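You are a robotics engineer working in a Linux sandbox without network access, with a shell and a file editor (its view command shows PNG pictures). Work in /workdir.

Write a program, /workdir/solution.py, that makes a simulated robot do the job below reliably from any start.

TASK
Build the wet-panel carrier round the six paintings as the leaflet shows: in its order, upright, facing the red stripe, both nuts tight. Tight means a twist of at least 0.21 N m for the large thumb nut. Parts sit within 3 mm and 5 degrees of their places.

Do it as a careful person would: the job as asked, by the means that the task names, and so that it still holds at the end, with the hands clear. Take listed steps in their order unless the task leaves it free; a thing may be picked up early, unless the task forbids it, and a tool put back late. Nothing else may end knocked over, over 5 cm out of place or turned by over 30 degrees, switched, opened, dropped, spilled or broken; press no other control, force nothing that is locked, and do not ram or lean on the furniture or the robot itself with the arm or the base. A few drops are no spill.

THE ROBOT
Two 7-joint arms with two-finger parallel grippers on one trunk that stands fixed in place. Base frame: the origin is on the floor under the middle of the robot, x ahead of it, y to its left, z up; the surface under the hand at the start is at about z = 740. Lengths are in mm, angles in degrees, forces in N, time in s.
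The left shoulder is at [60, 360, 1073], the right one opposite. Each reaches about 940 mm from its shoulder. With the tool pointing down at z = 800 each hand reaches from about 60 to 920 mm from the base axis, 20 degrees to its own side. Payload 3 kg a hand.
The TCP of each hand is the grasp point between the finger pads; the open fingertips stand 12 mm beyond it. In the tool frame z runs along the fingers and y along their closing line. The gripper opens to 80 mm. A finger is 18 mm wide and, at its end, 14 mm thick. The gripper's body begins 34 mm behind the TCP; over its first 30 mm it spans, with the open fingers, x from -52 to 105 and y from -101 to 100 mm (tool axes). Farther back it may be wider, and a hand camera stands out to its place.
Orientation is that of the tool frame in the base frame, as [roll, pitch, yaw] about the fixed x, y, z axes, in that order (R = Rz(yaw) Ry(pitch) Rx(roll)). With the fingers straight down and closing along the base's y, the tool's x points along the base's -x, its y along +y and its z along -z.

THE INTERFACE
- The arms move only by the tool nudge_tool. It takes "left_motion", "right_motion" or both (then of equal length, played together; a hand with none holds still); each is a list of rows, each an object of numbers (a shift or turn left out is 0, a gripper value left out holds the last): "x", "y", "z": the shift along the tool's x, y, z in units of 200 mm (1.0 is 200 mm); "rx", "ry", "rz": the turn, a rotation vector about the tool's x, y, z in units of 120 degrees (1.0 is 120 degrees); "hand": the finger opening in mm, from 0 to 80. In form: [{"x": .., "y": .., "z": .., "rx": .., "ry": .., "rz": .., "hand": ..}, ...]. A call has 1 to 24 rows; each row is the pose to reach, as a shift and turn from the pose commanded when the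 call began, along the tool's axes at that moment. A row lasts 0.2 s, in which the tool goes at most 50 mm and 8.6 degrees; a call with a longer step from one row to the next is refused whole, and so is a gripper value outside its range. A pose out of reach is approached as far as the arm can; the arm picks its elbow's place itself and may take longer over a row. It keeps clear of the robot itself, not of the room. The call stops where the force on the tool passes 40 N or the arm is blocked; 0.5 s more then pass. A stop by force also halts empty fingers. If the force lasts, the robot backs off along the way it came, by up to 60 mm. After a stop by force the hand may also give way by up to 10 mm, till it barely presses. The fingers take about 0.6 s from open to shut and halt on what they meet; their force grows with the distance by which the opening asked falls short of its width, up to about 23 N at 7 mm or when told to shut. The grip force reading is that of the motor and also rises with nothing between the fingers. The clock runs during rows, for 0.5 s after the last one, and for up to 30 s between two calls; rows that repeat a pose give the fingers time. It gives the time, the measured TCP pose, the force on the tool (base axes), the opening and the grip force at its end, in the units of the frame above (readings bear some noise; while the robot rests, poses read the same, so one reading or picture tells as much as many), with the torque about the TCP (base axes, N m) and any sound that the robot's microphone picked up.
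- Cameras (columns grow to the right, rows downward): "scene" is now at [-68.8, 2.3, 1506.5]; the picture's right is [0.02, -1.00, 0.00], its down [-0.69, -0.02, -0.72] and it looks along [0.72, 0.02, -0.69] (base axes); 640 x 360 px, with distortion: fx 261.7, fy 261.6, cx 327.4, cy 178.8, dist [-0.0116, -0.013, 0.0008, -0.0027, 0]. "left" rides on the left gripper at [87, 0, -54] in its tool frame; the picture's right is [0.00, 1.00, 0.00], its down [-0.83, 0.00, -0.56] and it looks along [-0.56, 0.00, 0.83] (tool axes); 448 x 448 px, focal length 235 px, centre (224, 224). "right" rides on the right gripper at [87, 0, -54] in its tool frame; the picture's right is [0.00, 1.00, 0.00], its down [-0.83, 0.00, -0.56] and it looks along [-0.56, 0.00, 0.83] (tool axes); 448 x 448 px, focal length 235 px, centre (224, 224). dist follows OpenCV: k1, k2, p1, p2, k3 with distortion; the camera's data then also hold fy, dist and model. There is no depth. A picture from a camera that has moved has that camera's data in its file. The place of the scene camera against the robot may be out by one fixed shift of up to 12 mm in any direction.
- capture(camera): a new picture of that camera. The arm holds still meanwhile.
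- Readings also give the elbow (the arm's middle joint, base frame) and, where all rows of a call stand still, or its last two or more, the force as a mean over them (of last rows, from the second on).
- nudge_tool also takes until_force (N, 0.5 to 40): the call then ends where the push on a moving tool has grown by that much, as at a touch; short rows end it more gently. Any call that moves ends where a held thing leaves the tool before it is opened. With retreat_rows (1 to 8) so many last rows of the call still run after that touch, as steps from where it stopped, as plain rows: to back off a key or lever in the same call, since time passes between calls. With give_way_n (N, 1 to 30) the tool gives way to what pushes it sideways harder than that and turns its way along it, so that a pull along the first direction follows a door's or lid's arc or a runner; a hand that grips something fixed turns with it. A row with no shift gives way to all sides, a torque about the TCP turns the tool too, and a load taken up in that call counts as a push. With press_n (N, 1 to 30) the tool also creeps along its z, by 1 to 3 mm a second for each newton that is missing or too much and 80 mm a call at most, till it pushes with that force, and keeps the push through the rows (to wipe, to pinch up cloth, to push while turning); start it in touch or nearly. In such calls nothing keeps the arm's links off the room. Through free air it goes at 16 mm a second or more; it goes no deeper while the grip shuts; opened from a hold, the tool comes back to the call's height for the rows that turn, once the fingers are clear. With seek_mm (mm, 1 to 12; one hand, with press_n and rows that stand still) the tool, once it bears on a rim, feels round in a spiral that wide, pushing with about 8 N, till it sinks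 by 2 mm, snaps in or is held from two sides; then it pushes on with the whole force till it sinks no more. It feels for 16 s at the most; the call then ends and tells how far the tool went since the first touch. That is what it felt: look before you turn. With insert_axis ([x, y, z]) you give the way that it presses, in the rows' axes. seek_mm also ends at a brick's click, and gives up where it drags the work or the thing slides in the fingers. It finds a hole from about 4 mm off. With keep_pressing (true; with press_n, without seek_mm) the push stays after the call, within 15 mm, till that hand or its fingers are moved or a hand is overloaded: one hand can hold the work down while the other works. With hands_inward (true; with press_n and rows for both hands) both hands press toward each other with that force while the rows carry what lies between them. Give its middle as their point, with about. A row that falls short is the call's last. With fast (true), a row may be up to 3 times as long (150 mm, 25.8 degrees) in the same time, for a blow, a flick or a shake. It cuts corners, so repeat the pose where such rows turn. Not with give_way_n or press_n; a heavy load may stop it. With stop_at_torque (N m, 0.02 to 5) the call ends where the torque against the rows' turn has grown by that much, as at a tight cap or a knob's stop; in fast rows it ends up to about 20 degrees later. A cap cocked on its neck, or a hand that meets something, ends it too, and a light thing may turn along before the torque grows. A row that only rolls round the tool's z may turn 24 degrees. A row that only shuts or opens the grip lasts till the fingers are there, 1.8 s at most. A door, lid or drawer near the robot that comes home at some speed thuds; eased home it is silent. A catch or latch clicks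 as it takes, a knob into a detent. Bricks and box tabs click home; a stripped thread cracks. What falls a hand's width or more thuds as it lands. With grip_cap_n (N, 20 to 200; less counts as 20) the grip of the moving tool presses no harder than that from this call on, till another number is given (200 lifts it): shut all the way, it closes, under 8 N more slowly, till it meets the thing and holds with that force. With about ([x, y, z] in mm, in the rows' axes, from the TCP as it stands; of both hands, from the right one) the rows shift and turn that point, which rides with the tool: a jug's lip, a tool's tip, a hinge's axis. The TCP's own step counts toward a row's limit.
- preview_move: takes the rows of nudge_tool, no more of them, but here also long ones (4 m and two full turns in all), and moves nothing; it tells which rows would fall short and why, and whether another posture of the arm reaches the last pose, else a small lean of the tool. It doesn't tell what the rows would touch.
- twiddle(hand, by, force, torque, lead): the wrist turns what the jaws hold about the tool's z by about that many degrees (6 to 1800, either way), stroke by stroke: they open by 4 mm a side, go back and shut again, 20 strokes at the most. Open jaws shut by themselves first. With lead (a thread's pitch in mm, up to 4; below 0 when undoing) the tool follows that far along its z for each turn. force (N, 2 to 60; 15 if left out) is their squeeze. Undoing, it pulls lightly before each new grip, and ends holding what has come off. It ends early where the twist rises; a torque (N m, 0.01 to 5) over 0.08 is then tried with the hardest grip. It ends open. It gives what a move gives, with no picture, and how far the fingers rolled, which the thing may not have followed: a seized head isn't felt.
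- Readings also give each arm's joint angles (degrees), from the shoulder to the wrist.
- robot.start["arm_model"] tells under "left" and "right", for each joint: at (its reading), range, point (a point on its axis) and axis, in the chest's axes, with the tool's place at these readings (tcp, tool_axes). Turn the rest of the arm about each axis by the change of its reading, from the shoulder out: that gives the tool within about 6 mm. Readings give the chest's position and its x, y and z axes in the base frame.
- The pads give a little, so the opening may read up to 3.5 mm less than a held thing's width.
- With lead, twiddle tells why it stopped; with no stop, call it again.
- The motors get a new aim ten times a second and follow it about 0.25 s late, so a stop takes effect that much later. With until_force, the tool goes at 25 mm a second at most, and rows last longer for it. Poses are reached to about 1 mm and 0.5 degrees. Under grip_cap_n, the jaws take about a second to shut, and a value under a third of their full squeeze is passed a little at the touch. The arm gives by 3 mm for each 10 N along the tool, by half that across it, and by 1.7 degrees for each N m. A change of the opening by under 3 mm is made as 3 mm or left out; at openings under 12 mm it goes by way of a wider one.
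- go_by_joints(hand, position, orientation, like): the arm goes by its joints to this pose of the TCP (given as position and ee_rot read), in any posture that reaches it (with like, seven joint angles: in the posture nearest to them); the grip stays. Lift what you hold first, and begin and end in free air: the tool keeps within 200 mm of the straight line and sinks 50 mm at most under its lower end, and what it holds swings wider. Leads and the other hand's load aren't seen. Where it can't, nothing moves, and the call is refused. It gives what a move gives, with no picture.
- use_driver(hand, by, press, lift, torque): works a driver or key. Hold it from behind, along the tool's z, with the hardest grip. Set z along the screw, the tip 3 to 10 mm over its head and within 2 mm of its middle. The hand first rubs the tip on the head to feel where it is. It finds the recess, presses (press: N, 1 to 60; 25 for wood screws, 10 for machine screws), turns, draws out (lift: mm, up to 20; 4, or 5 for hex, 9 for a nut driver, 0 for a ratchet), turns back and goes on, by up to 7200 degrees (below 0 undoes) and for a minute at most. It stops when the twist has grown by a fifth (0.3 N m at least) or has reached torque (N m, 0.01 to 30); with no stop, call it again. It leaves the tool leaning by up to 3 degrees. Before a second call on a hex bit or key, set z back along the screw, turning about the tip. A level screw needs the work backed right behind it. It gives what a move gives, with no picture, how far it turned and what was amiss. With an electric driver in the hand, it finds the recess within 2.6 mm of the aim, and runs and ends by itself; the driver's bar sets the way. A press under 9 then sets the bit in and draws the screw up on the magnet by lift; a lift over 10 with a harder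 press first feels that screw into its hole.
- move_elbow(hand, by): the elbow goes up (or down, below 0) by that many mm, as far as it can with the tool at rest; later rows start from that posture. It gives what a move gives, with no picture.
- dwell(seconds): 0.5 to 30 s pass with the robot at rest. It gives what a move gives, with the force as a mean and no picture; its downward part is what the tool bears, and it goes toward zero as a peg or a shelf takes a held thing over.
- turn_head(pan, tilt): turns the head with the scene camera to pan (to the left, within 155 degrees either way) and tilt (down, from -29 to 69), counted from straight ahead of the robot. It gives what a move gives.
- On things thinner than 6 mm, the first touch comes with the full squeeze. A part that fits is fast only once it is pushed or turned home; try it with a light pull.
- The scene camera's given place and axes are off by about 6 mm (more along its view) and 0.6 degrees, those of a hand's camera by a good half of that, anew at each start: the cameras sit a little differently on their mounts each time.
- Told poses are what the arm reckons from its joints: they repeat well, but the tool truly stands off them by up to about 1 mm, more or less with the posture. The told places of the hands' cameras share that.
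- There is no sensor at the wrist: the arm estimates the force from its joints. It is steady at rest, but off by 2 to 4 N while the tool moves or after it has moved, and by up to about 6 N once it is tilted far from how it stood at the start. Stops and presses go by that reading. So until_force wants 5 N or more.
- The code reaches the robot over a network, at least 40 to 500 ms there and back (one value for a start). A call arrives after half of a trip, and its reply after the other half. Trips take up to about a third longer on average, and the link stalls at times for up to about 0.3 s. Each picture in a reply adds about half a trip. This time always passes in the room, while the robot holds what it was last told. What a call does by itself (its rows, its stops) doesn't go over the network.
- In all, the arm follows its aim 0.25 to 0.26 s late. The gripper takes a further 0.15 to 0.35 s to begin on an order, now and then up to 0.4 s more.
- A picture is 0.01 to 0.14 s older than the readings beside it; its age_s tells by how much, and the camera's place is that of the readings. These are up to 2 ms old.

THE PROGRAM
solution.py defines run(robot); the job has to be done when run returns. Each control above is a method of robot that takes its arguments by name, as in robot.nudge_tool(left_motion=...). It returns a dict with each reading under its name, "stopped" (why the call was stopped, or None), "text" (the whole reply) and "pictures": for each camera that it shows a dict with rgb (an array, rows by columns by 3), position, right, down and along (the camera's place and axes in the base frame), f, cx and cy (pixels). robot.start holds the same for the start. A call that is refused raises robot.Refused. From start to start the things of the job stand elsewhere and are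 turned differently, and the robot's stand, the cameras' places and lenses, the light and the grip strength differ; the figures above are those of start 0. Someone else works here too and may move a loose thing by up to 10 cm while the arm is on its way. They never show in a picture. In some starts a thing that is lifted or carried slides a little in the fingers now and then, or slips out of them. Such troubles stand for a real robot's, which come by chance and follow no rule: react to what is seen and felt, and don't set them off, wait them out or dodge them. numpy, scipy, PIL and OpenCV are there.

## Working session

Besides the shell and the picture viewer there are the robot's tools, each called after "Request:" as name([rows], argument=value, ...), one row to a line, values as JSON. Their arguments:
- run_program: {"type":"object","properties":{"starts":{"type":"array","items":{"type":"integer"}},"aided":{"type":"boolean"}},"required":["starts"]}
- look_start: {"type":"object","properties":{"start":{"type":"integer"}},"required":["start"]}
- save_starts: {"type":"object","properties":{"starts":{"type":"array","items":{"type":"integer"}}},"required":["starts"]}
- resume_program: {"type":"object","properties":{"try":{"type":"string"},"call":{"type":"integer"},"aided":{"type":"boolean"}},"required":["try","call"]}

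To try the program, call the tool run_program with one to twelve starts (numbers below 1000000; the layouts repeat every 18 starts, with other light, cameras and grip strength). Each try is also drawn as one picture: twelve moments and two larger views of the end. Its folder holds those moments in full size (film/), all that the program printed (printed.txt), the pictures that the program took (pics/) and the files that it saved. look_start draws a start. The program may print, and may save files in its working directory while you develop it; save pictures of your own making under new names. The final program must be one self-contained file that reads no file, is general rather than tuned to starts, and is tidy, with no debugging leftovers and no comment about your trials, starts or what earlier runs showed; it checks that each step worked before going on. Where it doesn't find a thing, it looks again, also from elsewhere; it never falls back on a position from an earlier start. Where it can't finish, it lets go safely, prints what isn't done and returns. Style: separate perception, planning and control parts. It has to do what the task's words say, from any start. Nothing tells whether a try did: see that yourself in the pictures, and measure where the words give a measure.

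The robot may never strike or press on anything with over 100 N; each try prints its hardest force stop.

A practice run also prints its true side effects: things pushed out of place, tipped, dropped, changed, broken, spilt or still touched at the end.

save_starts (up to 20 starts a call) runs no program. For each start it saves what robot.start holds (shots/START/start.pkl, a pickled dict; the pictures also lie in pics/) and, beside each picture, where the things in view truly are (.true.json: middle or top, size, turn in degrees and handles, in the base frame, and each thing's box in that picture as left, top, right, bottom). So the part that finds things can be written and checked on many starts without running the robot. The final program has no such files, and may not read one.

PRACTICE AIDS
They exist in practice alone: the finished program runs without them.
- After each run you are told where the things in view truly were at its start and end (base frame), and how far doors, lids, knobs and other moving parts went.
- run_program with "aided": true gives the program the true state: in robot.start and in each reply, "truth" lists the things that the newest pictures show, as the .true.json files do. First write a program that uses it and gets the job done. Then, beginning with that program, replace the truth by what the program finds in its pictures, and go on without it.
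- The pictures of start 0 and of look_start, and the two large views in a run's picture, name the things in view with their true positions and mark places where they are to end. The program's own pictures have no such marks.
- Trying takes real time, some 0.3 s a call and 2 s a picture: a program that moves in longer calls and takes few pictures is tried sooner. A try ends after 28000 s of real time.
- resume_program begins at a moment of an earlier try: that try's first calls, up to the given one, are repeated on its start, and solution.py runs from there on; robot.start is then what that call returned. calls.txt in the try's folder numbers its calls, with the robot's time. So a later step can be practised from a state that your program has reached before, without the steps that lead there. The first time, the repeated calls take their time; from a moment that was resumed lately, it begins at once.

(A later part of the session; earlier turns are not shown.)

```bash
cd /workdir; cat src/a_model.py
```

```text
"""Builds the wet-panel carrier round its six paintings, as the leaflet shows.

Parts of the program:
  models      the shapes of the parts and of the hand
  perception  finds the parts in pictures and fits their poses to the edges seen
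  planning    reach, clearance and the choice of grips and of the place to work at
  control     arm and gripper moves
  the job     the leaflet's steps, each one checked before the next begins

Lengths are in mm and angles in degrees, unless a name or a comment says otherwise.
"""
import copy
import heapq
import itertools
from collections import Counter, namedtuple

import cv2
import numpy as np
from scipy.ndimage import gaussian_filter1d
from scipy.optimize import linear_sum_assignment
from scipy.spatial import cKDTree
from scipy.spatial.transform import Rotation

# =====================================================================================
# Models
# =====================================================================================

X, Y, Z = np.eye(3)
HANDS = ("left", "right")
TABLE = 740.0


def unit(v):
    return v / np.linalg.norm(v, axis=-1, keepdims=True)


def wrap(angle, period=360.0):
    return (angle + period / 2) % period - period / 2


def frame(x=0.0, y=0.0, z=0.0, yaw=0.0, pitch=0.0, roll=0.0):
    angles = np.radians([yaw, pitch, roll])
    (cy, cp, cr), (sy, sp, sr) = np.cos(angles).tolist(), np.sin(angles).tolist()
    return np.array([[cy * cp, cy * sp * sr - sy * cr, cy * sp * cr + sy * sr, x],
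                     [sy * cp, sy * sp * sr + cy * cr, sy * sp * cr - cy * sr, y],
                     [-sp, cp * sr, cp * cr, z], [0, 0, 0, 1]])


def from_twist(twist):
    """Pose from a shift and a rotation vector (degrees)."""
    pose = np.eye(4)
    pose[:3, :3] = Rotation.from_rotvec(twist[3:], degrees=True).as_matrix()
    pose[:3, 3] = twist[:3]
    return pose


def to_twist(pose):
    return np.r_[pose[:3, 3], Rotation.from_matrix(pose[:3, :3]).as_rotvec(degrees=True)]


def inverse(pose):
    back = np.eye(4)
    back[:3, :3] = pose[:3, :3].T
    back[:3, 3] = -pose[:3, :3].T @ pose[:3, 3]
    return back


def apply(pose, points):
    return np.asarray(points, float) @ pose[:3, :3].T + pose[:3, 3]


def yaw_of(pose):
    return np.degrees(np.arctan2(pose[1, 0], pose[0, 0]))


def tilt_of(pose):
    """Angle between a part's own upward axis and the vertical."""
    return np.degrees(np.arccos(np.clip(pose[2, 2], -1, 1)))


def upright(pose):
    return frame(*pose[:3, 3], yaw_of(pose))


def raised(pose, height):
    return frame(z=height) @ pose


class Shape:
    """A part as solid boxes, which hide things, and short pieces of edge, which show in pictures.

    A piece has a middle, a direction, a length, the way to its darker side if that is
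    known, and a radius if it is the axis of a round bar, of which the outline shows.
    """

    PIECE = 11.0

    def __init__(self):
        self.boxes = np.zeros((0, 2, 3))
        self.pieces = np.zeros((0, 11))
        self.outer = None

    def solid(self, low, high):
        self.boxes = np.concatenate([self.boxes, [np.sort([low, high], axis=0)]])
        return self

    def edge(self, start, end, dark=(0, 0, 0), radius=0.0):
        start, end = np.array(start, float), np.array(end, float)
        length = np.linalg.norm(end - start)
        count = int(np.ceil(length / self.PIECE))
        rows = [np.r_[start + (end - start) * (i + 0.5) / count, (end - start) / length, length / count, dark, radius]
                for i in range(count)]
        self.pieces = np.vstack([self.pieces, rows])
        return self

    def outline(self, corners, dark_inside=False):
        corners = np.array(corners, float)
        for start, end in zip(corners, np.roll(corners, -1, axis=0)):
            self.edge(start, end, unit(corners.mean(0) - (start + end) / 2) * dark_inside)
        return self

    def rectangle(self, x0, x1, y0, y1, z, dark_inside=False):
        return self.outline([(x0, y0, z), (x1, y0, z), (x1, y1, z), (x0, y1, z)], dark_inside)

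    def circle(self, x, y, z, radius, count, dark_inside=False):
        angles = np.arange(count) * 2 * np.pi / count
        reach = radius * (1 + 1 / np.cos(np.pi / count)) / 2
        return self.outline([(x + reach * np.cos(a), y + reach * np.sin(a), z) for a in angles], dark_inside)

    def block(self, x0, x1, y0, y1, z0, z1):
        self.solid((x0, y0, z0), (x1, y1, z1))
        self.rectangle(x0, x1, y0, y1, z0).rectangle(x0, x1, y0, y1, z1)
        for x, y in itertools.product((x0, x1), (y0, y1)):
            self.edge((x, y, z0), (x, y, z1))
        return self

    def round_bar(self, start, end, radius):
        return self.edge(start, end, radius=radius).edge(start, end, radius=-radius)

    def within(self, *boxes):
        """Sets the boxes that a hand has to keep clear of, where they differ from the solid ones."""
        self.outer = np.array(boxes, float)
        return self

    @property
    def hull(self):
        return self.boxes if self.outer is None else self.outer

    @property
    def bounds(self):
        return self.boxes[:, 0].min(0), self.boxes[:, 1].max(0)


# Each part has its origin in the middle of the face that it stands on. The floor's stripe and the
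# painted side of a panel look along -y, the grooves of a wall along +x.
FLOOR_TOP = 15.0
ROD_X, ROD_TOP = 101.0, 153.0
WALL_X = 77.6
WALL_HEIGHT, TENON = 108.0, 9.0
GROOVE_Y = 63.0 - 18.0 * np.arange(8)
GROOVE_WIDTH, GROOVE_MOUTH, GROOVE_DEPTH = 4.9, 6.2, 6.0
PAINTING_HEIGHT, GUARD_HEIGHT = 100.0, 36.0
BAR_HEIGHT, BAR_PAD, PLATE_HEIGHT, HANDLE_HEIGHT, NUT_HEIGHT = 12.0, 4.0, 5.0, 55.0, 14.0
GRIP_RADIUS, GRIP_HEIGHT = 6.2, 46.5
BAR_SEAT, HANDLE_SEAT, NUT_SEAT, THREAD_START = 119.0, 131.0, 136.0, 143.0
STAND_HEIGHT = 16.0
SLOT_Y, SLOT_FLOOR = (-80.0, -40.0, 20.0, 80.0), 5.0


def floor_shape():
    shape = Shape().block(-116, 116, -83, 83, 0, FLOOR_TOP)
    for side in (-1, 1):
        shape.rectangle(side * WALL_X - 4.35, side * WALL_X + 4.35, -50.3, 50.3, FLOOR_TOP, dark_inside=True)
        shape.solid((side * ROD_X - 2.1, -2.1, FLOOR_TOP), (side * ROD_X + 2.1, 2.1, ROD_TOP))
        shape.round_bar((side * ROD_X, 0, FLOOR_TOP), (side * ROD_X, 0, ROD_TOP - 2), 3.0)
    shape.edge((-60, -74, FLOOR_TOP), (60, -74, FLOOR_TOP), dark=-Y)
    return shape.within(shape.boxes[0], *[((x - 5, -5, 0), (x + 5, 5, ROD_TOP)) for x in (-ROD_X, ROD_X)])


def wall_shape():
    root = 8 - GROOVE_DEPTH
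    shape = Shape().solid((-8, -76, 0), (root, 76, WALL_HEIGHT)).block(-4, 4, -50, 50, -TENON, 0)
    limits = np.r_[-76, np.sort(np.r_[GROOVE_Y - GROOVE_WIDTH / 2, GROOVE_Y + GROOVE_WIDTH / 2]), 76]
    for z in (0, WALL_HEIGHT):
        shape.edge((-8, -76, z), (-8, 76, z)).edge((-8, -76, z), (8, -76, z)).edge((-8, 76, z), (8, 76, z))
    for y in (-76, 76):
        shape.edge((-8, y, 0), (-8, y, WALL_HEIGHT))
    for y0, y1 in limits.reshape(-1, 2):
        shape.solid((root, y0, 0), (8, y1, WALL_HEIGHT))
        shape.edge((8, y0, 0), (8, y1, 0)).edge((8, y0, WALL_HEIGHT), (8, y1, WALL_HEIGHT))
        for y, outward in ((y0, -Y), (y1, Y)):
            shape.edge((8, y, 0), (8, y, WALL_HEIGHT))
            if abs(y) < 76:
                lip = y - outward[1] * (GROOVE_MOUTH - GROOVE_WIDTH) / 2
                shape.edge((root, lip, WALL_HEIGHT), (8, lip, WALL_HEIGHT), dark=outward)
    for y in GROOVE_Y:
        shape.edge((root, y - GROOVE_WIDTH / 2, WALL_HEIGHT), (root, y + GROOVE_WIDTH / 2, WALL_HEIGHT), dark=X)
    return shape.within(((-8, -76, 0), (8, 76, WALL_HEIGHT)), ((-4, -50, -TENON), (4, 50, 0)))


def bar_shape():
    shape = Shape().block(-116, 116, -24, 24, BAR_PAD, BAR_HEIGHT).solid((-60, -18, 0), (60, 18, BAR_PAD))
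    for side in (-1, 1):
        shape.circle(side * ROD_X, 0, BAR_HEIGHT, 3.8, 8)
    return shape


def handle_shape():
    """Little but the plate's ends tells where the handle lies along its length, so they count several times."""
    shape = Shape().solid((-116, -13, 0), (116, 13, PLATE_HEIGHT)).rectangle(-116, 116, -13, 13, PLATE_HEIGHT)
    axis = GRIP_HEIGHT
    shape.round_bar((-34, 0, axis), (34, 0, axis), GRIP_RADIUS).solid((-50, -4.9, axis - 4.9), (50, 4.9, axis + 4.9))
    for side in (-1, 1):
        shape.edge((-116, side * 13, 0), (116, side * 13, 0)).circle(side * ROD_X, 0, PLATE_HEIGHT, 3.8, 8)
        for _ in range(3):
            shape.edge((side * 116, -13, PLATE_HEIGHT), (side * 116, 13, PLATE_HEIGHT))
        shape.solid((side * 44, -6, PLATE_HEIGHT), (side * 57, 6, axis))
    return shape.within(shape.boxes[0], ((-57, -7, 0), (57, 7, HANDLE_HEIGHT)))


def nut_shape():
    shape = Shape().solid((-12.8, -5.3, 0), (12.8, 5.3, NUT_HEIGHT)).solid((-5.3, -12.8, 0), (5.3, 12.8, NUT_HEIGHT))
    shape.solid((-9.8, -9.8, 0), (9.8, 9.8, NUT_HEIGHT))
    shape.circle(0, 0, NUT_HEIGHT, 3.2, 8, dark_inside=True).circle(0, 0, NUT_HEIGHT, 13.0, 16).circle(0, 0, 4.8, 13.8, 16)
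    return shape.round_bar((0, 0, 5), (0, 0, NUT_HEIGHT - 1), 14.0).within(((-14, -14, 0), (14, 14, NUT_HEIGHT)))


def leaflet_shape():
    sheet, shape = frame(0, -97, 0, roll=-30), Shape()
    for x0, x1, low, high in ((-210, 210, 8, 305), (93, 190, 18, 85)):
        shape.outline(apply(sheet, [(x0, 0, low), (x1, 0, low), (x1, 0, high), (x0, 0, high)]))
    for height in (100, 188):
        shape.edge(*apply(sheet, [(-200, 0, height), (200, 0, height)]))
    steps = apply(sheet, np.linspace(0, 310, 9)[:, None] * Z)
    for lower, upper in zip(steps, steps[1:]):
        shape.solid((-208, upper[1] + 2, lower[2]), (208, 97, upper[2] - 6))
    return shape.within(*[((-214, lower[1], lower[2]), (214, 97, upper[2])) for lower, upper in zip(steps, steps[1:])])


PANELS, LONG, SMALL = ("guard", "painting"), ("bar", "handle"), ("nut", "handle", "bar")
SHAPES = {
    "leaflet": leaflet_shape(),
    "floor": floor_shape(),
    "wall": wall_shape(),
    "guard": Shape().block(-75, 75, -2, 2, 0, GUARD_HEIGHT),
    "painting": Shape().block(-75, 75, -2, 2, 0, PAINTING_HEIGHT),
    "bar": bar_shape(),
    "handle": handle_shape(),
    "nut": nut_shape(),
    "stand": Shape().block(-22, 22, -65, 65, 0, STAND_HEIGHT),
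    "rack": Shape().block(-60, 60, -95, 95, 0, 20),
}

# The flat parts: the frame of the middle, with y across the faces, the half width, half thickness and half height.
SLABS = {"painting": (frame(z=50), 75, 2, 50), "guard": (frame(z=18), 75, 2, 18), "wall": (frame(z=54, yaw=90), 76, 8, 54)}

# The hand camera in the tool frame: picture's right, picture's down, line of sight, place.
CAMERA_MOUNT = np.array([[0, -0.8274, -0.5616, 86.6], [1, 0, 0, 0], [0, -0.5616, 0.8274, -53.6], [0, 0, 0, 1]])


def finger_boxes(gap):
    """The two fingers in the tool frame: pads, sloping shanks and roots."""
    boxes = []
    for side in (-1, 1):
        for half, inner, outer, top, bottom in ((9.2, 0, 14.5, -8, 12), (10, 4, 21, -16, -6), (11, 8, 28, -25, -14), (13, 8, 38, -46, -23)):
            boxes.append(np.sort([(-half, side * (gap / 2 + inner), top), (half, side * (gap / 2 + outer), bottom)], 0))
    return np.array(boxes)


# Palm (lower and upper), wrist, camera and the camera's strut.
PALM_BOXES = np.array([[(-21, -102, -60), (21, 102, -34)], [(-31, -102, -112), (31, 102, -60)],
                       [(-48, -66, -215), (48, 66, -104)], [(74, -16, -86), (113, 16, -46)],
                       [(25, -8, -102), (90, 8, -62)]], float)


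class Posed:
    """Something whose pose can be fitted by twists about its own axes, or about the pads if it is held."""

    held = False

    def shift(self, twist):
        if self.held:
            self.pose = pads(self.pose) @ from_twist(twist) @ inverse(pads(self.pose)) @ self.pose
        else:
            self.pose = self.pose @ from_twist(twist)

    def shift_since(self, pose):
        return to_twist(inverse(pads(pose)) @ self.pose @ inverse(pose) @ pads(pose) if self.held else inverse(pose) @ self.pose)


def pads(pose):
    """The tool's frame, turned about the closing line till its z points to the foot of a part held at this pose."""
    return frame(pitch=np.degrees(np.arctan2(-pose[0, 2], -pose[2, 2])))


class Part(Posed):
    """A thing on the table: its pose counts from its parent, which is another part, a hand's name or None."""

    def __init__(self, kind, pose, parent=None, name=None):
        self.kind, self.shape, self.pose, self.parent = kind, SHAPES[kind], pose, parent
        self.name = name or kind

    def __deepcopy__(self, memo):
        return Part(self.kind, self.pose, copy.deepcopy(self.parent, memo), self.name)

    def world(self, tools=None):
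        """Pose in the base frame; tools gives the poses of the hands by name."""
        if self.parent is None:
            return self.pose
        if isinstance(self.parent, Part):
            return self.parent.world(tools) @ self.pose
        return tools[self.parent] @ self.pose

    @property
    def held(self):
        return self.parent in HANDS

    @property
    def holder(self):
        """The name of the hand that carries the part, or None."""
        return self.parent.holder if isinstance(self.parent, Part) else self.parent

    @property
    def base(self):
        """The part that stands on the table and bears this one."""
        return self.parent.base if isinstance(self.parent, Part) else self

    def rides_on(self, other):
        return self is other or (isinstance(self.parent, Part) and self.parent.rides_on(other))
```

```bash
cd /workdir; cat src/b_vision.py; cat dev/mk.sh; cat dev/y.py; cat dev/nofasten.py; cat dev/t101.py
```

```text
# =====================================================================================
# Perception: fitting poses to edges
# =====================================================================================

class Camera(Posed):
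    """A camera's told place on its hand, and what has been learnt about how it really sits, as a pose in that frame."""

    def __init__(self, name, mount=CAMERA_MOUNT):
        self.name, self.mount, self.pose = name, mount, np.eye(4)


class View(Posed):
    """One picture, with the state of both hands at its time."""

    def __init__(self, camera, picture, tools, gaps):
        self.camera, self.tools, self.gaps = camera, dict(tools), dict(gaps)
        self.focal = np.array([picture["f"], picture.get("fy", picture["f"])], float)
        self.centre = np.array([picture["cx"], picture["cy"]], float) - 0.5
        rgb = np.asarray(picture["rgb"])
        if "dist" in picture:
            matrix = np.array([[self.focal[0], 0, self.centre[0]], [0, self.focal[1], self.centre[1]], [0, 0, 1]])
            rgb = cv2.undistort(rgb, matrix, np.asarray(picture["dist"], float))
        self.rgb = rgb.astype(np.float32)
        self.size = np.array(rgb.shape[1::-1])
        self.told = camera_pose(picture)
        self.pose = np.eye(4)
        self.free = np.ones(rgb.shape[:2], bool)
        if camera.name in HANDS:
            self.tools[camera.name] = self.told @ inverse(camera.mount)
            self._mask_fingers()

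    @property
    def eye(self):
        """The camera's pose: as told, with the mount's correction and this picture's own."""
        return self.told @ self.camera.pose @ self.pose

    def project(self, points, eye=None):
        local = apply(inverse(self.eye if eye is None else eye), points)
        depth = np.maximum(local[..., 2], 1.0)
        return local[..., :2] / depth[..., None] * self.focal + self.centre, depth

    def shows(self, pixels, margin=3):
        inside = ((pixels >= margin) & (pixels < self.size - 1 - margin)).all(-1)
        index = np.where(inside[..., None], np.round(pixels), 0).astype(int)
        return inside & self.free[index[..., 1], index[..., 0]]

    def sample(self, pixels, image=None):
        flat = np.asarray(pixels, np.float32).reshape(len(pixels), -1, 2)
        values = cv2.remap(self.rgb if image is None else image, flat[..., 0], flat[..., 1], cv2.INTER_LINEAR,
                           borderMode=cv2.BORDER_REPLICATE)
        return values.reshape(pixels.shape[:-1] + values.shape[2:])

    def _mask_fingers(self):
        mask = np.zeros(self.free.shape, np.uint8)
        for box in finger_boxes(self.gaps[self.camera.name]):
            pixels, _ = self.project(box_corners(box), self.camera.mount @ self.camera.pose)
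            cv2.fillConvexPoly(mask, cv2.convexHull(np.round(pixels).astype(np.int32)), 1)
        mask[-40:] = 1
        self.free = cv2.dilate(mask, np.ones((7, 7), np.uint8)) == 0


def camera_pose(picture):
    pose = np.eye(4)
    pose[:3, :3] = Rotation.from_matrix(np.column_stack([picture[k] for k in ("right", "down", "along")])).as_matrix()
    pose[:3, 3] = picture["position"]
    return pose


def told_mount(tool, picture):
    """Where a picture puts its camera on the tool. About a millimetre off the usual place is the readings' own error."""
    offset = (inverse(tool @ CAMERA_MOUNT) @ camera_pose(picture))[:3, 3]
    return CAMERA_MOUNT @ frame(*offset * (np.abs(offset) > 1.2))


def box_corners(box):
    return np.array(list(itertools.product(*box.T)))


def hidden(points, view, parts):
    """Which of the points lie behind a part or behind the other hand."""
    solids = [(part.world(view.tools), part.shape.boxes) for part in parts]
    solids += [(view.tools[hand], np.concatenate([finger_boxes(view.gaps[hand]), PALM_BOXES]))
               for hand in HANDS if hand != view.camera.name]
    blocked = np.zeros(len(points), bool)
    for pose, boxes in solids:
        back = inverse(pose)
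        start = apply(back, points)
        ray = apply(back, view.eye[:3, 3]) - start
        ray[np.abs(ray) < 1e-6] = 1e-6
        hull = np.array([[boxes[:, 0].min(0), boxes[:, 1].max(0)]])
        near = np.flatnonzero(crosses(start, ray, hull) & ~blocked)
        blocked[near] = crosses(start[near], ray[near], boxes + [[0.15], [-0.15]])
    return blocked


def crosses(start, ray, boxes):
    ends = (boxes[None] - start[:, None, None]) / ray[:, None, None]
    enter, leave = ends.min(2).max(2), ends.max(2).min(2)
    return ((enter < leave) & (leave > 0) & (enter < 1)).any(1)


class Edges:
    """The pieces of edge that a view should show, and the contrast found across each of them."""

    STEP = 0.5

    def __init__(self, view, parts, scene, reach):
        self.view, self.parts = view, parts
        eye = view.eye[:3, 3]
        columns = []
        for index, part in enumerate(parts):
            pose, pieces = part.world(view.tools), part.shape.pieces
            middle, along = apply(pose, pieces[:, :3]), pieces[:, 3:6] @ pose[:3, :3].T
            middle += pieces[:, 10:] * unit(np.cross(along, eye - middle) + 1e-9)
            columns.append(np.c_[middle, along * pieces[:, 6:7], pieces[:, 7:10] @ pose[:3, :3].T,
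                                 apply(inverse(pose), middle), np.full(len(pieces), index)])
        table = np.vstack(columns)
        pixel, depth = view.project(table[:, :3])
        span = view.project(table[:, :3] + table[:, 3:6] / 2)[0] - view.project(table[:, :3] - table[:, 3:6] / 2)[0]
        length = np.linalg.norm(span, axis=1)
        keep = np.flatnonzero((depth > 25) & (length > 1.5) & view.shows(pixel - span * 0.4) & view.shows(pixel + span * 0.4))
        for shift in (-0.3, 0.3):
            keep = keep[~hidden(table[keep, :3] + shift * table[keep, 3:6], view, scene)]
        table, self.pixel, span, length = table[keep], pixel[keep], span[keep], length[keep]
        self.local, self.owner = table[:, 9:12], table[:, 12].astype(int)
        self.normal = span[:, ::-1] * [1, -1] / length[:, None]
        self.offsets = np.arange(-reach, reach + 0.1, self.STEP)
        self.weight = np.minimum(length / 8, 1.0)
        self.contrast = np.zeros((len(keep), len(self.offsets)))
        if len(keep):
            self.weight *= np.where(self._crowded(), 0.15, 1.0)
            darker = ((view.project(table[:, :3] + table[:, 6:9])[0] - self.pixel) * self.normal).sum(1)
            self.contrast = self._contrast(span, np.sign(np.round(darker, 2)))

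    def _crowded(self):
        """Pieces that run so close beside another that the two blur into one."""
        first, second = cKDTree(self.pixel).query_pairs(9.0, output_type="ndarray").T
        across = np.abs(((self.pixel[first] - self.pixel[second]) * self.normal[first]).sum(1))
        close = (np.abs((self.normal[first] * self.normal[second]).sum(1)) > 0.95) & (across < 2.6) & (across > 0.15)
        crowded = np.zeros(len(self.pixel), bool)
        crowded[first[close]] = crowded[second[close]] = True
        return crowded

    def _contrast(self, span, darker):
        offsets = np.arange(self.offsets[0] - 2.5, self.offsets[-1] + 2.6, self.STEP)
        grid = (self.pixel[:, None, None] + offsets[None, :, None, None] * self.normal[:, None, None]
                + np.linspace(-0.38, 0.38, 7)[None, None, :, None] * span[:, None, None])
        profile = self.view.sample(grid).mean(2)
        slope = gaussian_filter1d(profile, 0.6 / self.STEP, axis=1, order=1)[:, 5:-5] / self.STEP
        light, warm, green = np.moveaxis(slope @ OPPONENT, -1, 0)
        contrast = np.sqrt(light ** 2 + warm ** 2 + green ** 2)
        contrast *= np.where(light * darker[:, None] > 0, 0.2, 1.0)
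        return contrast * np.sqrt(150 / (profile.mean((1, 2))[:, None] + 25))

    def misfit(self):
        """Where the pieces are now expected, as offsets from where they were looked for, and in the room."""
        points = np.zeros_like(self.local)
        for index, part in enumerate(self.parts):
            mine = self.owner == index
            points[mine] = apply(part.world(self.view.tools), self.local[mine])
        return ((self.view.project(points)[0] - self.pixel) * self.normal).sum(1), points

    def jacobian(self, points, item):
        """Change of those offsets with a twist of a part, a camera's mount or a view."""
        view, eye = self.view, self.view.eye
        local = apply(inverse(eye), points)
        scaled = self.normal * view.focal / local[:, 2:]
        gradient = np.c_[scaled, -(scaled * local[:, :2]).sum(1) / local[:, 2]] @ eye[:3, :3].T
        if isinstance(item, Part):
            pose = view.tools[item.parent] @ pads(item.pose) if item.held else item.world(view.tools)
            gradient *= np.array([part.rides_on(item) for part in self.parts])[self.owner][:, None]
        else:
            pose = eye
            gradient *= -float(item is view or item is view.camera)
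        return np.c_[gradient @ pose[:3, :3], np.radians(np.cross(points - pose[:3, 3], gradient)) @ pose[:3, :3]]

    def nearest(self, expected, tolerance):
        """Offset and sureness of the edge in the picture that best answers each piece."""
        contrast = self.contrast
        peak = (contrast[:, 1:-1] >= contrast[:, :-2]) & (contrast[:, 1:-1] > contrast[:, 2:])
        closeness = np.exp(-0.5 * ((self.offsets[1:-1] - expected[:, None]) / tolerance) ** 2)
        best = np.argmax(peak * np.sqrt(contrast[:, 1:-1]) * sureness(contrast[:, 1:-1]) * closeness, axis=1) + 1
        rows = np.arange(len(best))
        before, at, after = (contrast[rows, best + k] for k in (-1, 0, 1))
        fine = np.clip(0.5 * (after - before) / np.maximum(2 * at - before - after, 1e-6), -0.5, 0.5)
        return self.offsets[best] + fine * self.STEP, sureness(at) * peak[rows, best - 1]


OPPONENT = np.array([[0.33, 0.8, 0.6], [0.34, 0.0, -1.2], [0.33, -0.8, 0.6]], np.float32)


def sureness(contrast):
    return contrast ** 2 / (contrast ** 2 + 25.0)


def moving_parts(scene, items):
    return [part for part in scene if any(part.rides_on(item) for item in items)]


def search(views, scene, part, spans, steps):
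    """Moves the part to the best pose on a grid of twists in its own frame."""
    axes = [np.arange(-round(span / step), round(span / step) + 1) * step if span else [0.0]
            for span, step in zip(spans, steps)]
    twists = np.array(list(itertools.product(*axes)), np.float32)
    total = np.zeros(len(twists))
    for view in views:
        probe = Edges(view, moving_parts(scene, [part]), scene, 1)
        if not len(probe.pixel):
            continue
        rates = np.abs(probe.jacobian(probe.misfit()[1], part))
        edges = Edges(view, probe.parts, scene, int(np.clip(np.percentile(rates @ spans, 90) + 2, 4, 45)))
        rates = edges.jacobian(edges.misfit()[1], part).astype(np.float32) / edges.STEP
        blur = max(np.median(np.abs(rates) @ (np.array(steps) * (np.array(spans) > 0))) * 0.25, 0.7)
        answer = gaussian_filter1d(sureness(edges.contrast / 1.5), blur, axis=1)
        answer = (answer - answer.mean(1, keepdims=True)) * edges.weight[:, None]
        answer[:, [0, -1]] = 0
        last = answer.shape[1] - 1
        for piece, rate in zip(answer, rates):
            total += piece[np.clip(twists @ rate + (last / 2 + 0.5), 0, last).astype(int)]
    part.shift(twists[np.argmax(total - 1e-6 * np.abs(twists).sum(1))].astype(float))


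def refine(views, scene, freedoms, steady=(), tolerances=(2.0, 1.0, 0.7)):
    """Fits poses to the edges. freedoms gives, for each part, camera or view, how far its six values may be off.

    Parts in steady are taken as known and help to place the cameras.
    Returns the standard error left in each of those values.
    """
    items = list(freedoms)
    parts = moving_parts(scene, [item for item in items if isinstance(item, Part)] + list(steady))
    starts = [item.pose for item in items]
    spread = np.concatenate([freedoms[item] for item in items]).astype(float)
    loose = spread > 0
    prior = 1 / spread[loose] ** 2
    for tolerance in tolerances:
        all_edges = [Edges(view, parts, scene, int(2.5 * tolerance + 2)) for view in views]
        for _ in range(3):
            matrix = np.diag(prior)
            vector = -prior * np.concatenate([item.shift_since(start) for start, item in zip(starts, items)])[loose]
            for edges in all_edges:
                if not len(edges.pixel):
                    continue
                expected, points = edges.misfit()
                found, sure = edges.nearest(expected, tolerance * 1.5)
                error = found - expected
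                weight = edges.weight * sure / (1 + (error / (0.7 * tolerance)) ** 2) ** 2 / 0.5 ** 2
                rates = np.hstack([edges.jacobian(points, item) for item in items])[:, loose]
                matrix += rates.T @ (rates * weight[:, None])
                vector += rates.T @ (weight * error)
            step = np.zeros(len(spread))
            step[loose] = np.linalg.solve(matrix, vector)
            for item, twist in zip(items, step.reshape(-1, 6)):
                item.shift(twist)
    errors = np.zeros(len(spread))
    errors[loose] = np.sqrt(np.diag(np.linalg.inv(matrix)))
    return dict(zip(items, errors.reshape(-1, 6)))


def support(views, scene, *parts):
    """The share of the parts' edges that the views bear out, and how many pieces of edge they should show."""
    agreed = expected = 0.0
    for view in views:
        edges = Edges(view, parts, scene, 3)
        if len(edges.pixel):
            found, sure = edges.nearest(np.zeros(len(edges.pixel)), 1.0)
            agreed += (edges.weight * np.minimum(1.4 * sure, 1) * np.exp(-0.5 * (found / 0.8) ** 2)).sum()
            expected += edges.weight.sum()
    return agreed / max(expected, 1.0), expected


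def evidence(views, scene, *parts):
    """How many more of the parts' pieces of edge the views bear out than belie."""
    share, amount = support(views, scene, *parts)
    return (2 * share - 1) * amount


def search_along(views, scene, part):
    """Fits a long part that may also have been moved along its length."""
    start, answers = part.pose, []
    for shift in range(-108, 109, 12):
        part.pose = start @ frame(x=shift)
        search(views, scene, part, (7, 5, 0, 0, 0, 3), (0.7, 1, 1, 1, 1, 0.6))
        refine(views, scene, {part: (2, 2, 0, 0, 0, 2)}, tolerances=(1.5, 1.0))
        answers.append((evidence(views, scene, part) - 4 * (shift != 0), part.pose))
    part.pose = max(answers, key=lambda answer: answer[0])[1]
#!/bin/bash
cd /workdir; cat src/[a-z]_*.py dev/x.py "$@" > solution.py; python -m py_compile solution.py
# ---- notes for the whole job
job_run = run
HELDS = []
def true_of(part, tools=None, n=1):
    T = [t for s in SHOTS[-n:] for t in s[2].get('truth') or []]
    if not T: return ''
    W = part.world(tools); lo, hi = part.shape.bounds; c = apply(W, (lo + hi) / 2)
    word = {'nut': 'nut', 'rack': 'slotted', 'stand': 'mortised'}.get(part.kind, part.kind)
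    C = [t for t in T if word in t['name']]
    if not C: return 'T none'
    t = min(C, key=lambda t: np.linalg.norm(np.array(t['centre']) - c))
    return 'T d%s yaw %.1f tilt %s' % (np.round(np.array(t['centre']) - c, 1), wrap(t['yaw'] - yaw_of(W), 180), t['tilt'])
def note(tag, *a):
    r = lambda x, n=2: np.round(x, n)
    if tag == 'survey':
        log('N survey', a[0], ' '.join('%s %s' % (d[0], r(max([x[0] for x in d[1]], default=0))) if d[0] not in ('colours', 'details', 'follow', 'site', 'fallen', 'twins') else str([r(x) if not isinstance(x, str) else x for x in d[1:]]) if d[0] in ('details', 'follow') else '' for d in DEBUG)); DEBUG.clear()
        log('N   ', [(p.name, *r([*p.pose[:2, 3], yaw_of(p.pose)], 0).astype(int).tolist()) for p in a[1].parts if p.parent is None], [to_twist(c.pose) for c in a[1].arms.cameras.values()])
    elif tag == 'sight':
        p, before, V, b = a; log('N sight', p.name, 'base', r(p.base.shift_since(before[0])[[0, 1, 5]], 1), 'own', r(p.shift_since(before[1]), 1) if p is not p.base else '', r(support(V, b.parts, p)), true_of(p))
    elif tag == 'loose':
        if a[1] < .45: log('N loose', a[0].name, r(a[1]))
    elif tag == 'held':
        p, g, ans, b = a; k = int(np.argmax([x[0] for x in ans])); keep = p.pose; p.pose = ans[k][2]
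        HELDS.append((len(SHOTS) - 1, p.kind, g, [(q.kind, q.pose, b.parts.index(q.parent) if isinstance(q.parent, Part) else q.parent, q.name) for q in b.parts], {n: c.pose for n, c in b.arms.cameras.items()})); pickle.dump(HELDS, open('helds.pkl', 'wb'))
        log('N held' if k or ans[0][0] < .5 else 'N hold', p.name, 'k', k, r([ans[0][0], ans[k][0]]), r(to_twist(p.pose @ inverse(g))[[0, 2, 4]], 1), true_of(p, b.arms.tools)); p.pose = keep
    elif tag == 'over':
        p, base, before, V, b = a; log('N over', p.name, r(p.shift_since(before[0]), 1), r(support(V, b.parts, p)[0]), 'base', r(base.shift_since(before[1])[[0, 1, 5]], 1), true_of(p, b.arms.tools))
    elif tag == 'floor':
        f, pose, sh = a; d = f.shift_since(pose)[[0, 1, 5]]
        if sh < .55 or np.abs(d).max() > 1.5: log('N floor', r(d, 1), r(sh), true_of(f))
    elif tag == 'seat':
        log('N seat', a[0].name, [(float(r(s)), r(to_twist(inverse(a[1]) @ P)[[2, 4]], 1).tolist()) for s, P in a[2]])
    elif tag == 'confirm':
        log('N confirm', a[0].name, r(a[1], 1), true_of(a[0]))
    elif tag == 'plan':
        log('N plan', None if a[0] is None else [(c.part.name, r([*(c.goal - c.part.pose)[:2, 3], wrap(yaw_of(c.goal) - yaw_of(c.part.pose))], 0).astype(int).tolist()) for c in a[0]]); DEBUG.clear()
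    elif tag == 'choice':
        c, j = a; log('N == choice', c.part.name, c.hand, r(c.cost, 1), c.grip and (c.grip.end, c.grip.cost), 'call', j.arms.robot.n); dump(j.arms, j.parts, 'c%d' % j.arms.robot.n); pickle.dump(j.bench.area, open('area.pkl', 'wb')); pickle.dump(j.bench.front, open('front.pkl', 'wb'))
    elif tag == 'fallen':
        p, found, V, b = a; G = [d[1] for d in DEBUG if d[0] == 'fallen'][-1:] or [[]]; tw = [r(d[1]) for d in DEBUG if d[0] == 'twins'][-1:]; DEBUG[:] = [d for d in DEBUG if d[0] not in ('fallen', 'twins')]
        log('N fallen', p.name, found, 'views', len(V), p.parent and p.parent.kind, r(middle_of(p), 0), 'tilt %.0f' % tilt_of(p.world()), [(round(g.gain), float(r(g.share))) for g in G[0][:2]], tw, true_of(p, n=len(V)))
    elif tag == 'rescue':
        p, plan, j = a; dump(j.arms, j.parts, 'c%d' % j.arms.robot.n); pickle.dump(j.bench.front, open('front.pkl', 'wb'))
        log('N == rescue', 'call', j.arms.robot.n, type(plan).__name__, plan and (plan.part.name if isinstance(plan, Chore) else (plan.hand, desc(plan.spot)) if isinstance(plan, Carry) else (plan.hand, len(plan.poses), r(apply(plan.poses[-1] @ inverse(plan.poses[0]), middle_of(p)), 0), r(yaw_of(plan.poses[-1] @ inverse(plan.poses[0])), 0))))
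    elif tag == 'level':
        log('N level', a[0].name, r(a[1], 1))
    elif tag == 'nutfit':
        n, V, b = a; log('N nutfit', r(n.pose[2, 3], 1), r(support(V, b.parts, n)), true_of(n))
    elif tag == 'stroke':
        log('N stroke', a[0], a[1][2])
    elif tag == 'trouble':
        import traceback; log('N !!!! trouble', a[0], [f.name for f in traceback.extract_tb(a[0].__traceback__)][1:])
    else: log('N', tag, *[x.name if isinstance(x, Part) else r(x, 1) if isinstance(x, (float, np.ndarray)) else x for x in a])
def run(robot):
    try: job_run(Spy(robot))
    finally: save_shots()
def _nf(self): self.tight = {1, 2}
Job.fasten = _nf
Job.ATTEMPTS = 12
import glob,re,numpy as np
for f in sorted(glob.glob('/workdir/runs/0[45]*/log.txt')):
    if int(f.split('/')[-2][:3])<45: continue
    L=open(f).read().split('\n')
    for i,l in enumerate(L):
        if l.startswith('N nut '):
            j=i
            while not L[j].startswith('N over nut'): j-=1
            T=L[j].split('T d')[-1][:18] if 'T d' in L[j] else ''
            seg=L[j:i]; moves=[x for x in seg if x.startswith('  #')]
            def pose(x):
                m=re.search(r'\[(-?[\d.]+), (-?[\d.]+), (-?[\d.]+)\] \[(-?[\d.]+), (-?[\d.]+), (-?[\d.]+)\]',x); return np.array(m.groups(),float)
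            k=next(k for k,x in enumerate(moves) if 'until_force' in x); a=pose(moves[k-1]); b=pose(moves[-1]); yaw=np.radians(a[5])
            R=np.array([[np.cos(yaw),np.sin(yaw)],[-np.sin(yaw),np.cos(yaw)]]); sk=[x for x in moves if 'seek' in x]
            t=lambda x: float(re.search(r' t ([\d.]+)',x).group(1))
            print(f.split('/')[-2][:3],f.split('/')[-2][9:],moves[0].split()[2],'first stop %5.1f'%(pose(moves[k])[2]-a[2]),'moved',np.round(R@(b-a)[:2],1),'SEEK %.0fs'%(t(moves[-1])-t(moves[-2])) if sk else '',l[6:],'|',re.sub(r' +',' ',L[j][11:].split('T d')[0]))
```

```bash
cd /workdir; grep -n "^def \|^class " src/c_finding.py src/e_planning.py | cut -c1-150; sed -n '/^def refind/,/^def table_area/p' src/c_finding.py | head -150
```

```text
src/c_finding.py:7:class Overhead:
src/c_finding.py:76:def uncovered(view, parts):
src/c_finding.py:92:def landmarks(group, rest):
src/c_finding.py:112:def new_group(kind):
src/c_finding.py:127:def sliding(part, shift=3.0, turn=2.0):
src/c_finding.py:132:def group_support(views, scene, group):
src/c_finding.py:141:def calibrate(views, scene, tolerances):
src/c_finding.py:148:def find_floor(views, area):
src/c_finding.py:163:def locate(group, views, known, overhead, tries=4):
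src/c_finding.py:182:def colours_at(views, scene, part, points):
src/c_finding.py:193:def known_mean(values, default=0.0):
src/c_finding.py:198:def stripe_lead(views, scene, floor):
src/c_finding.py:207:def groove_lead(views, scene, wall):
src/c_finding.py:218:def facing(views, part, sign):
src/c_finding.py:223:def faces_backward(views, scene, painting):
src/c_finding.py:237:def hue_shares(views, scene, painting):
src/c_finding.py:250:def name_paintings(views, scene, paintings):
src/c_finding.py:265:def turn_round(part):
src/c_finding.py:269:def read_details(views, parts):
src/c_finding.py:287:def first_scene(views):
src/c_finding.py:308:def table_area(views, parts):
src/c_finding.py:329:def bases_of(parts):
src/c_finding.py:333:def group_of(parts, base):
src/c_finding.py:337:def refind(views, parts, base):
src/c_finding.py:349:def follow_up(views, parts):
src/c_finding.py:380:def middle_of(part):
src/c_finding.py:384:def glimpse(view, point):
src/c_finding.py:390:def best_views(views, point, count=6):
src/c_finding.py:394:def holder_places(parts, part):
src/c_finding.py:407:def at_rest(part, others):
src/c_finding.py:413:def weigh(views, parts, part, bonus=0.0):
src/c_finding.py:423:def holder_guesses(views, parts, part):
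src/c_finding.py:434:def free_guesses(views, parts, part, spot, span, expected):
src/c_finding.py:451:def sky_lead(views, scene, painting):
src/c_finding.py:461:def choose_twin(views, parts, panel, expected):
src/c_finding.py:473:def levelled(part, axis):
src/c_finding.py:480:def on_table(part, pose):
src/c_finding.py:484:def find_fallen(views, parts, part, expected, spots, span):
src/e_planning.py:35:def grip_list(ends, *ways):
src/e_planning.py:56:def middle_grip(grip):
src/e_planning.py:61:def empty_room(hand, parts, front=None):
src/e_planning.py:65:def strain(room, poses, opening, enough=12.0):
src/e_planning.py:74:def backed(tool):
src/e_planning.py:79:def taking_poses(pose, grip, kind):
src/e_planning.py:84:def seating_strain(room, kind, grip, floor, seat):
src/e_planning.py:93:def choose(parts, part, seats, floor=None, moved=None):
src/e_planning.py:113:def of_kind(parts, *kinds):
src/e_planning.py:117:def floor_of(parts):
src/e_planning.py:121:def open_steps(parts):
src/e_planning.py:132:def pairing(parts, left, places):
src/e_planning.py:139:def next_choice(parts, left, places):
src/e_planning.py:143:def turning_choice(parts, side):
src/e_planning.py:153:def rehearse(parts):
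src/e_planning.py:169:def loose(parts):
src/e_planning.py:174:def footprints(parts, base, poses):
src/e_planning.py:179:def lies_in(area, part, pose):
src/e_planning.py:185:def perch(parts, area, choice):
src/e_planning.py:204:def rack_goal(parts, rack):
src/e_planning.py:215:def rods_of(floor):
src/e_planning.py:219:def site_miss(floor, site):
src/e_planning.py:223:def drawn(floor, side, shift):
src/e_planning.py:235:def next_stroke(parts, floor, site):
src/e_planning.py:260:def floor_way(parts, site, fixed):
src/e_planning.py:274:def likely_sites(parts, area, fixed):
src/e_planning.py:289:def later_cost(built, part):
src/e_planning.py:299:def free_spot(now, built, index, area, keep_out):
src/e_planning.py:323:def first_cost(parts, part):
src/e_planning.py:328:def clearing(parts, area, goals, sweep):
src/e_planning.py:360:def feasible(parts):
src/e_planning.py:366:def preparation(parts, area):
src/e_planning.py:406:def pinch_list(kind):
src/e_planning.py:419:def empty_places(parts, part):
src/e_planning.py:423:def step_cost(parts, part):
src/e_planning.py:428:def astray(parts, part):
src/e_planning.py:433:class Rescue:
def refind(views, parts, base):
    """Fits a thing on the table anew, with all that it bears, if the views show it near its place. Returns their support."""
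    pose = base.pose
    search(views, parts, base, sliding(base, 9, 5), (1.2, 1.2, 1, 1, 1, 1))
    refine(views, parts, {base: sliding(base)}, tolerances=(1.5, 1.0))
    share, amount = support(views, parts, *group_of(parts, base))
    DEBUG.append(("follow", base.kind, share))  #dbg
    if share < FOUND or amount < 8:
        base.pose = pose
    return share * (base.pose is not pose)


def follow_up(views, parts):
    """Fits the known things anew, and looks all over for those that have gone or fit poorly. Returns the ones not found."""
    shares = {base: refind(views, parts, base) for base in bases_of(parts)}
    gone = [base for base in shares if not shares[base] and (len(group_of(parts, base)) > 1 or base.kind not in ("rack", "stand"))]
    for base in gone + [base for base in shares if base.kind in SMALL and 0 < shares[base] < 0.68]:
        group, pose = group_of(parts, base), base.pose
        known = [part for part in parts if part.base is not base and part.base not in gone]
        locate(group, views, known, Overhead(views, WORK_AREA, known))
        if support(views, known + group, *group)[0] < max(FOUND, shares[base] + 0.05):
            base.pose = pose
            continue
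        gone = [thing for thing in gone if thing is not base]
        if base.kind == "floor" and stripe_lead(views, parts, base) < 0:
            turn_round(base)
    return gone


# =====================================================================================
# Perception: finding what has fallen
# =====================================================================================

# The ways in which a part that has fallen may lie, and the heights of the table, the holders and the carrier under it.
ATTITUDES = {"painting": [frame(roll=roll) for roll in (0, 20, 40, 60, 77, 90)] + [frame(pitch=8, roll=90)],
             "guard": [frame(roll=roll) for roll in (0, 30, 60, 90)] + [frame(pitch=8, roll=90)],
             "wall": [frame(pitch=pitch) for pitch in (0, 81, 90, 99, -81, -90, -99)],
             "bar": [frame(), frame(roll=180)], "handle": [frame(), frame(roll=100)], "nut": [frame()]}
LEVELS = (0, 18)
ANYHOW = (6, 6, 6, 6, 6, 4)
Guess = namedtuple("Guess", "gain share parent pose")


def middle_of(part):
    return apply(part.world(), np.mean(part.shape.bounds, axis=0))


def glimpse(view, point):
    """How large things at a point appear in a view; 0 if it doesn't show the point."""
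    pixel, depth = view.project(point[None])
    return float(view.shows(pixel, 25)[0]) / np.linalg.norm(point - view.eye[:3, 3]) * (depth[0] > 30)


def best_views(views, point, count=6):
    return sorted(views, key=lambda view: -glimpse(view, point))[:count]


def holder_places(parts, part):
    """The free places that a part may have dropped into, each as a holder and a pose on it."""
    places = [(floor_of(parts), raised(seats[0], (THREAD_START - NUT_SEAT) * (name == "nut")))
              for name, step in LEAFLET if name == part.name for seats in step]
    if part.kind == "wall":
        places += [(stand, frame(z=STAND_HEIGHT, yaw=yaw)) for stand in of_kind(parts, "stand") for yaw in (0, 180)]
    if part.kind in PANELS:
        places += [(rack, frame(0, y, SLOT_FLOOR)) for rack in of_kind(parts, "rack") for y in SLOT_Y]
    return [(holder, pose) for holder, pose in places
            if not any(thing is not part and thing.parent is holder and np.abs(thing.pose - pose)[1:3, 3].max() < 10
                       and (thing.kind in PANELS or abs(thing.pose[0, 3] - pose[0, 3]) < 10) for thing in parts)]


def at_rest(part, others):
    """Whether a part lies on the table or on the other solids, and not in them."""
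    solids = Solids([(part.pose, part.shape.boxes)])
    return solids.lowest() > TABLE - 4 and -9 < min(solids.lowest() - TABLE, solids.gap_to(others)) < 4


def weigh(views, parts, part, bonus=0.0):
    """The guess that a part is where it is put; its gain tells how much better the views are explained with it than without."""
    others = [thing for thing in parts if thing is not part]
    near = [thing for thing in others if np.linalg.norm(middle_of(thing) - middle_of(part)) < 220]
    gain = evidence(views, parts, part, *near) - (evidence(views, others, *near) if near else 0)
    if part.kind == "painting":
        gain -= 400 * max(0.2 - hue_shares(views, parts, part)[part.name], 0)
    return Guess(gain + bonus, support(views, parts, part)[0], part.parent, part.pose)


def holder_guesses(views, parts, part):
    for part.parent, pose in holder_places(parts, part):
        for shift in range(-40, 41, 20) if part.parent.kind == "rack" else [0]:
            part.pose = pose @ frame(x=shift)
            near = best_views(views, middle_of(part))
            if part.parent.kind == "rack":
                search(near, parts, part, (10, 0, 0, 5, 0, 0), (1, 1, 1, 0.5, 1, 1))
            refine(near, parts, {part: (0.7, 0.7, 0.2, 0.7, 0.3, 0.3)}, tolerances=(1.5, 1.0))
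            yield weigh(near, parts, part, 10)


def free_guesses(views, parts, part, spot, span, expected):
    """Guesses for a part that lies anyhow within a span of a spot, among them the pose that it is expected at."""
    others = Solids((thing.world(), thing.shape.boxes) for thing in parts if thing is not part)
    overhead = Overhead(best_views(views, np.r_[spot, TABLE], 8), (spot - span, spot + span), [])
    part.parent, poses = None, [expected]
    for attitude, level in itertools.product(ATTITUDES[part.kind], LEVELS):
        rest = raised(attitude, level - Solids([(attitude, part.shape.boxes)]).lowest())
        likely = overhead.likely_poses([part], 40, range(0, 360, 4), rest)
        poses += [pose for pose in likely if Solids([(pose, part.shape.boxes)]).gap_to(others) > -12][:5]
    for part.pose in poses:
        near = best_views(views, middle_of(part))
        refine(near, parts, {part: ANYHOW}, tolerances=(4, 3, 2, 1))
        apart = all(np.linalg.norm(middle_of(thing) - middle_of(part)) > 8 for thing in parts if thing is not part)
        if apart and at_rest(part, others):
            yield weigh(near, parts, part)


def sky_lead(views, scene, painting):
    """How much paler the side that should be painted is along its top than along its foot; nan if it doesn't show."""
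    paleness = []
    for heights in (range(78, 95, 4), range(18, 35, 4)):
        strip = [(x, -2.3, z) for x in range(-66, 67, 4) for z in heights]
        colours = colours_at(facing(views, painting, -1), scene, painting, strip).reshape(-1, 3)
        paleness.append(known_mean(colours.min(1) / (colours.max(1) + 5), np.nan))
    return paleness[0] - paleness[1]


def choose_twin(views, parts, panel, expected):
    """Of the four poses of a panel that have the same outline, takes the one that its picture and its past suggest."""
    middle, answers = frame(z=panel.shape.bounds[1][2] / 2), []
    for panel.pose in [panel.pose @ middle @ turn @ inverse(middle)
                       for turn in (frame(), frame(yaw=180), frame(roll=180), frame(pitch=180))]:
        likeness = (np.sum(panel.world()[:3, :3] * expected[:3, :3]) - 1) / 2
        lead = np.nan_to_num(sky_lead(views, parts, panel), nan=0.08) if panel.kind == "painting" else panel.world()[2, 2]
        answers.append((lead + 0.06 * likeness, panel.pose))
    DEBUG.append(("twins", [a[0] for a in answers]))  #dbg
    panel.pose = max(answers, key=lambda answer: answer[0])[1]


def levelled(part, axis):
    """A loose part's pose, turned about its middle till an axis of its own is vertical."""
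    up, middle = part.pose[:3, :3] @ axis * np.sign(part.pose[2, :3] @ axis), middle_of(part)
    turn = unit(np.cross(up, Z) + 1e-12) * np.degrees(np.arccos(min(up[2], 1.0)))
    return from_twist(np.r_[middle, turn]) @ frame(*-middle) @ part.pose


def on_table(part, pose):
    return raised(pose, TABLE - Solids([(pose, part.shape.boxes)]).lowest())


def find_fallen(views, parts, part, expected, spots, span):
    """Looks for a part in the free holders and round the spots, one after the other. False if it isn't found."""
    before, ends = (part.parent, part.pose), (part.world(), expected)
```

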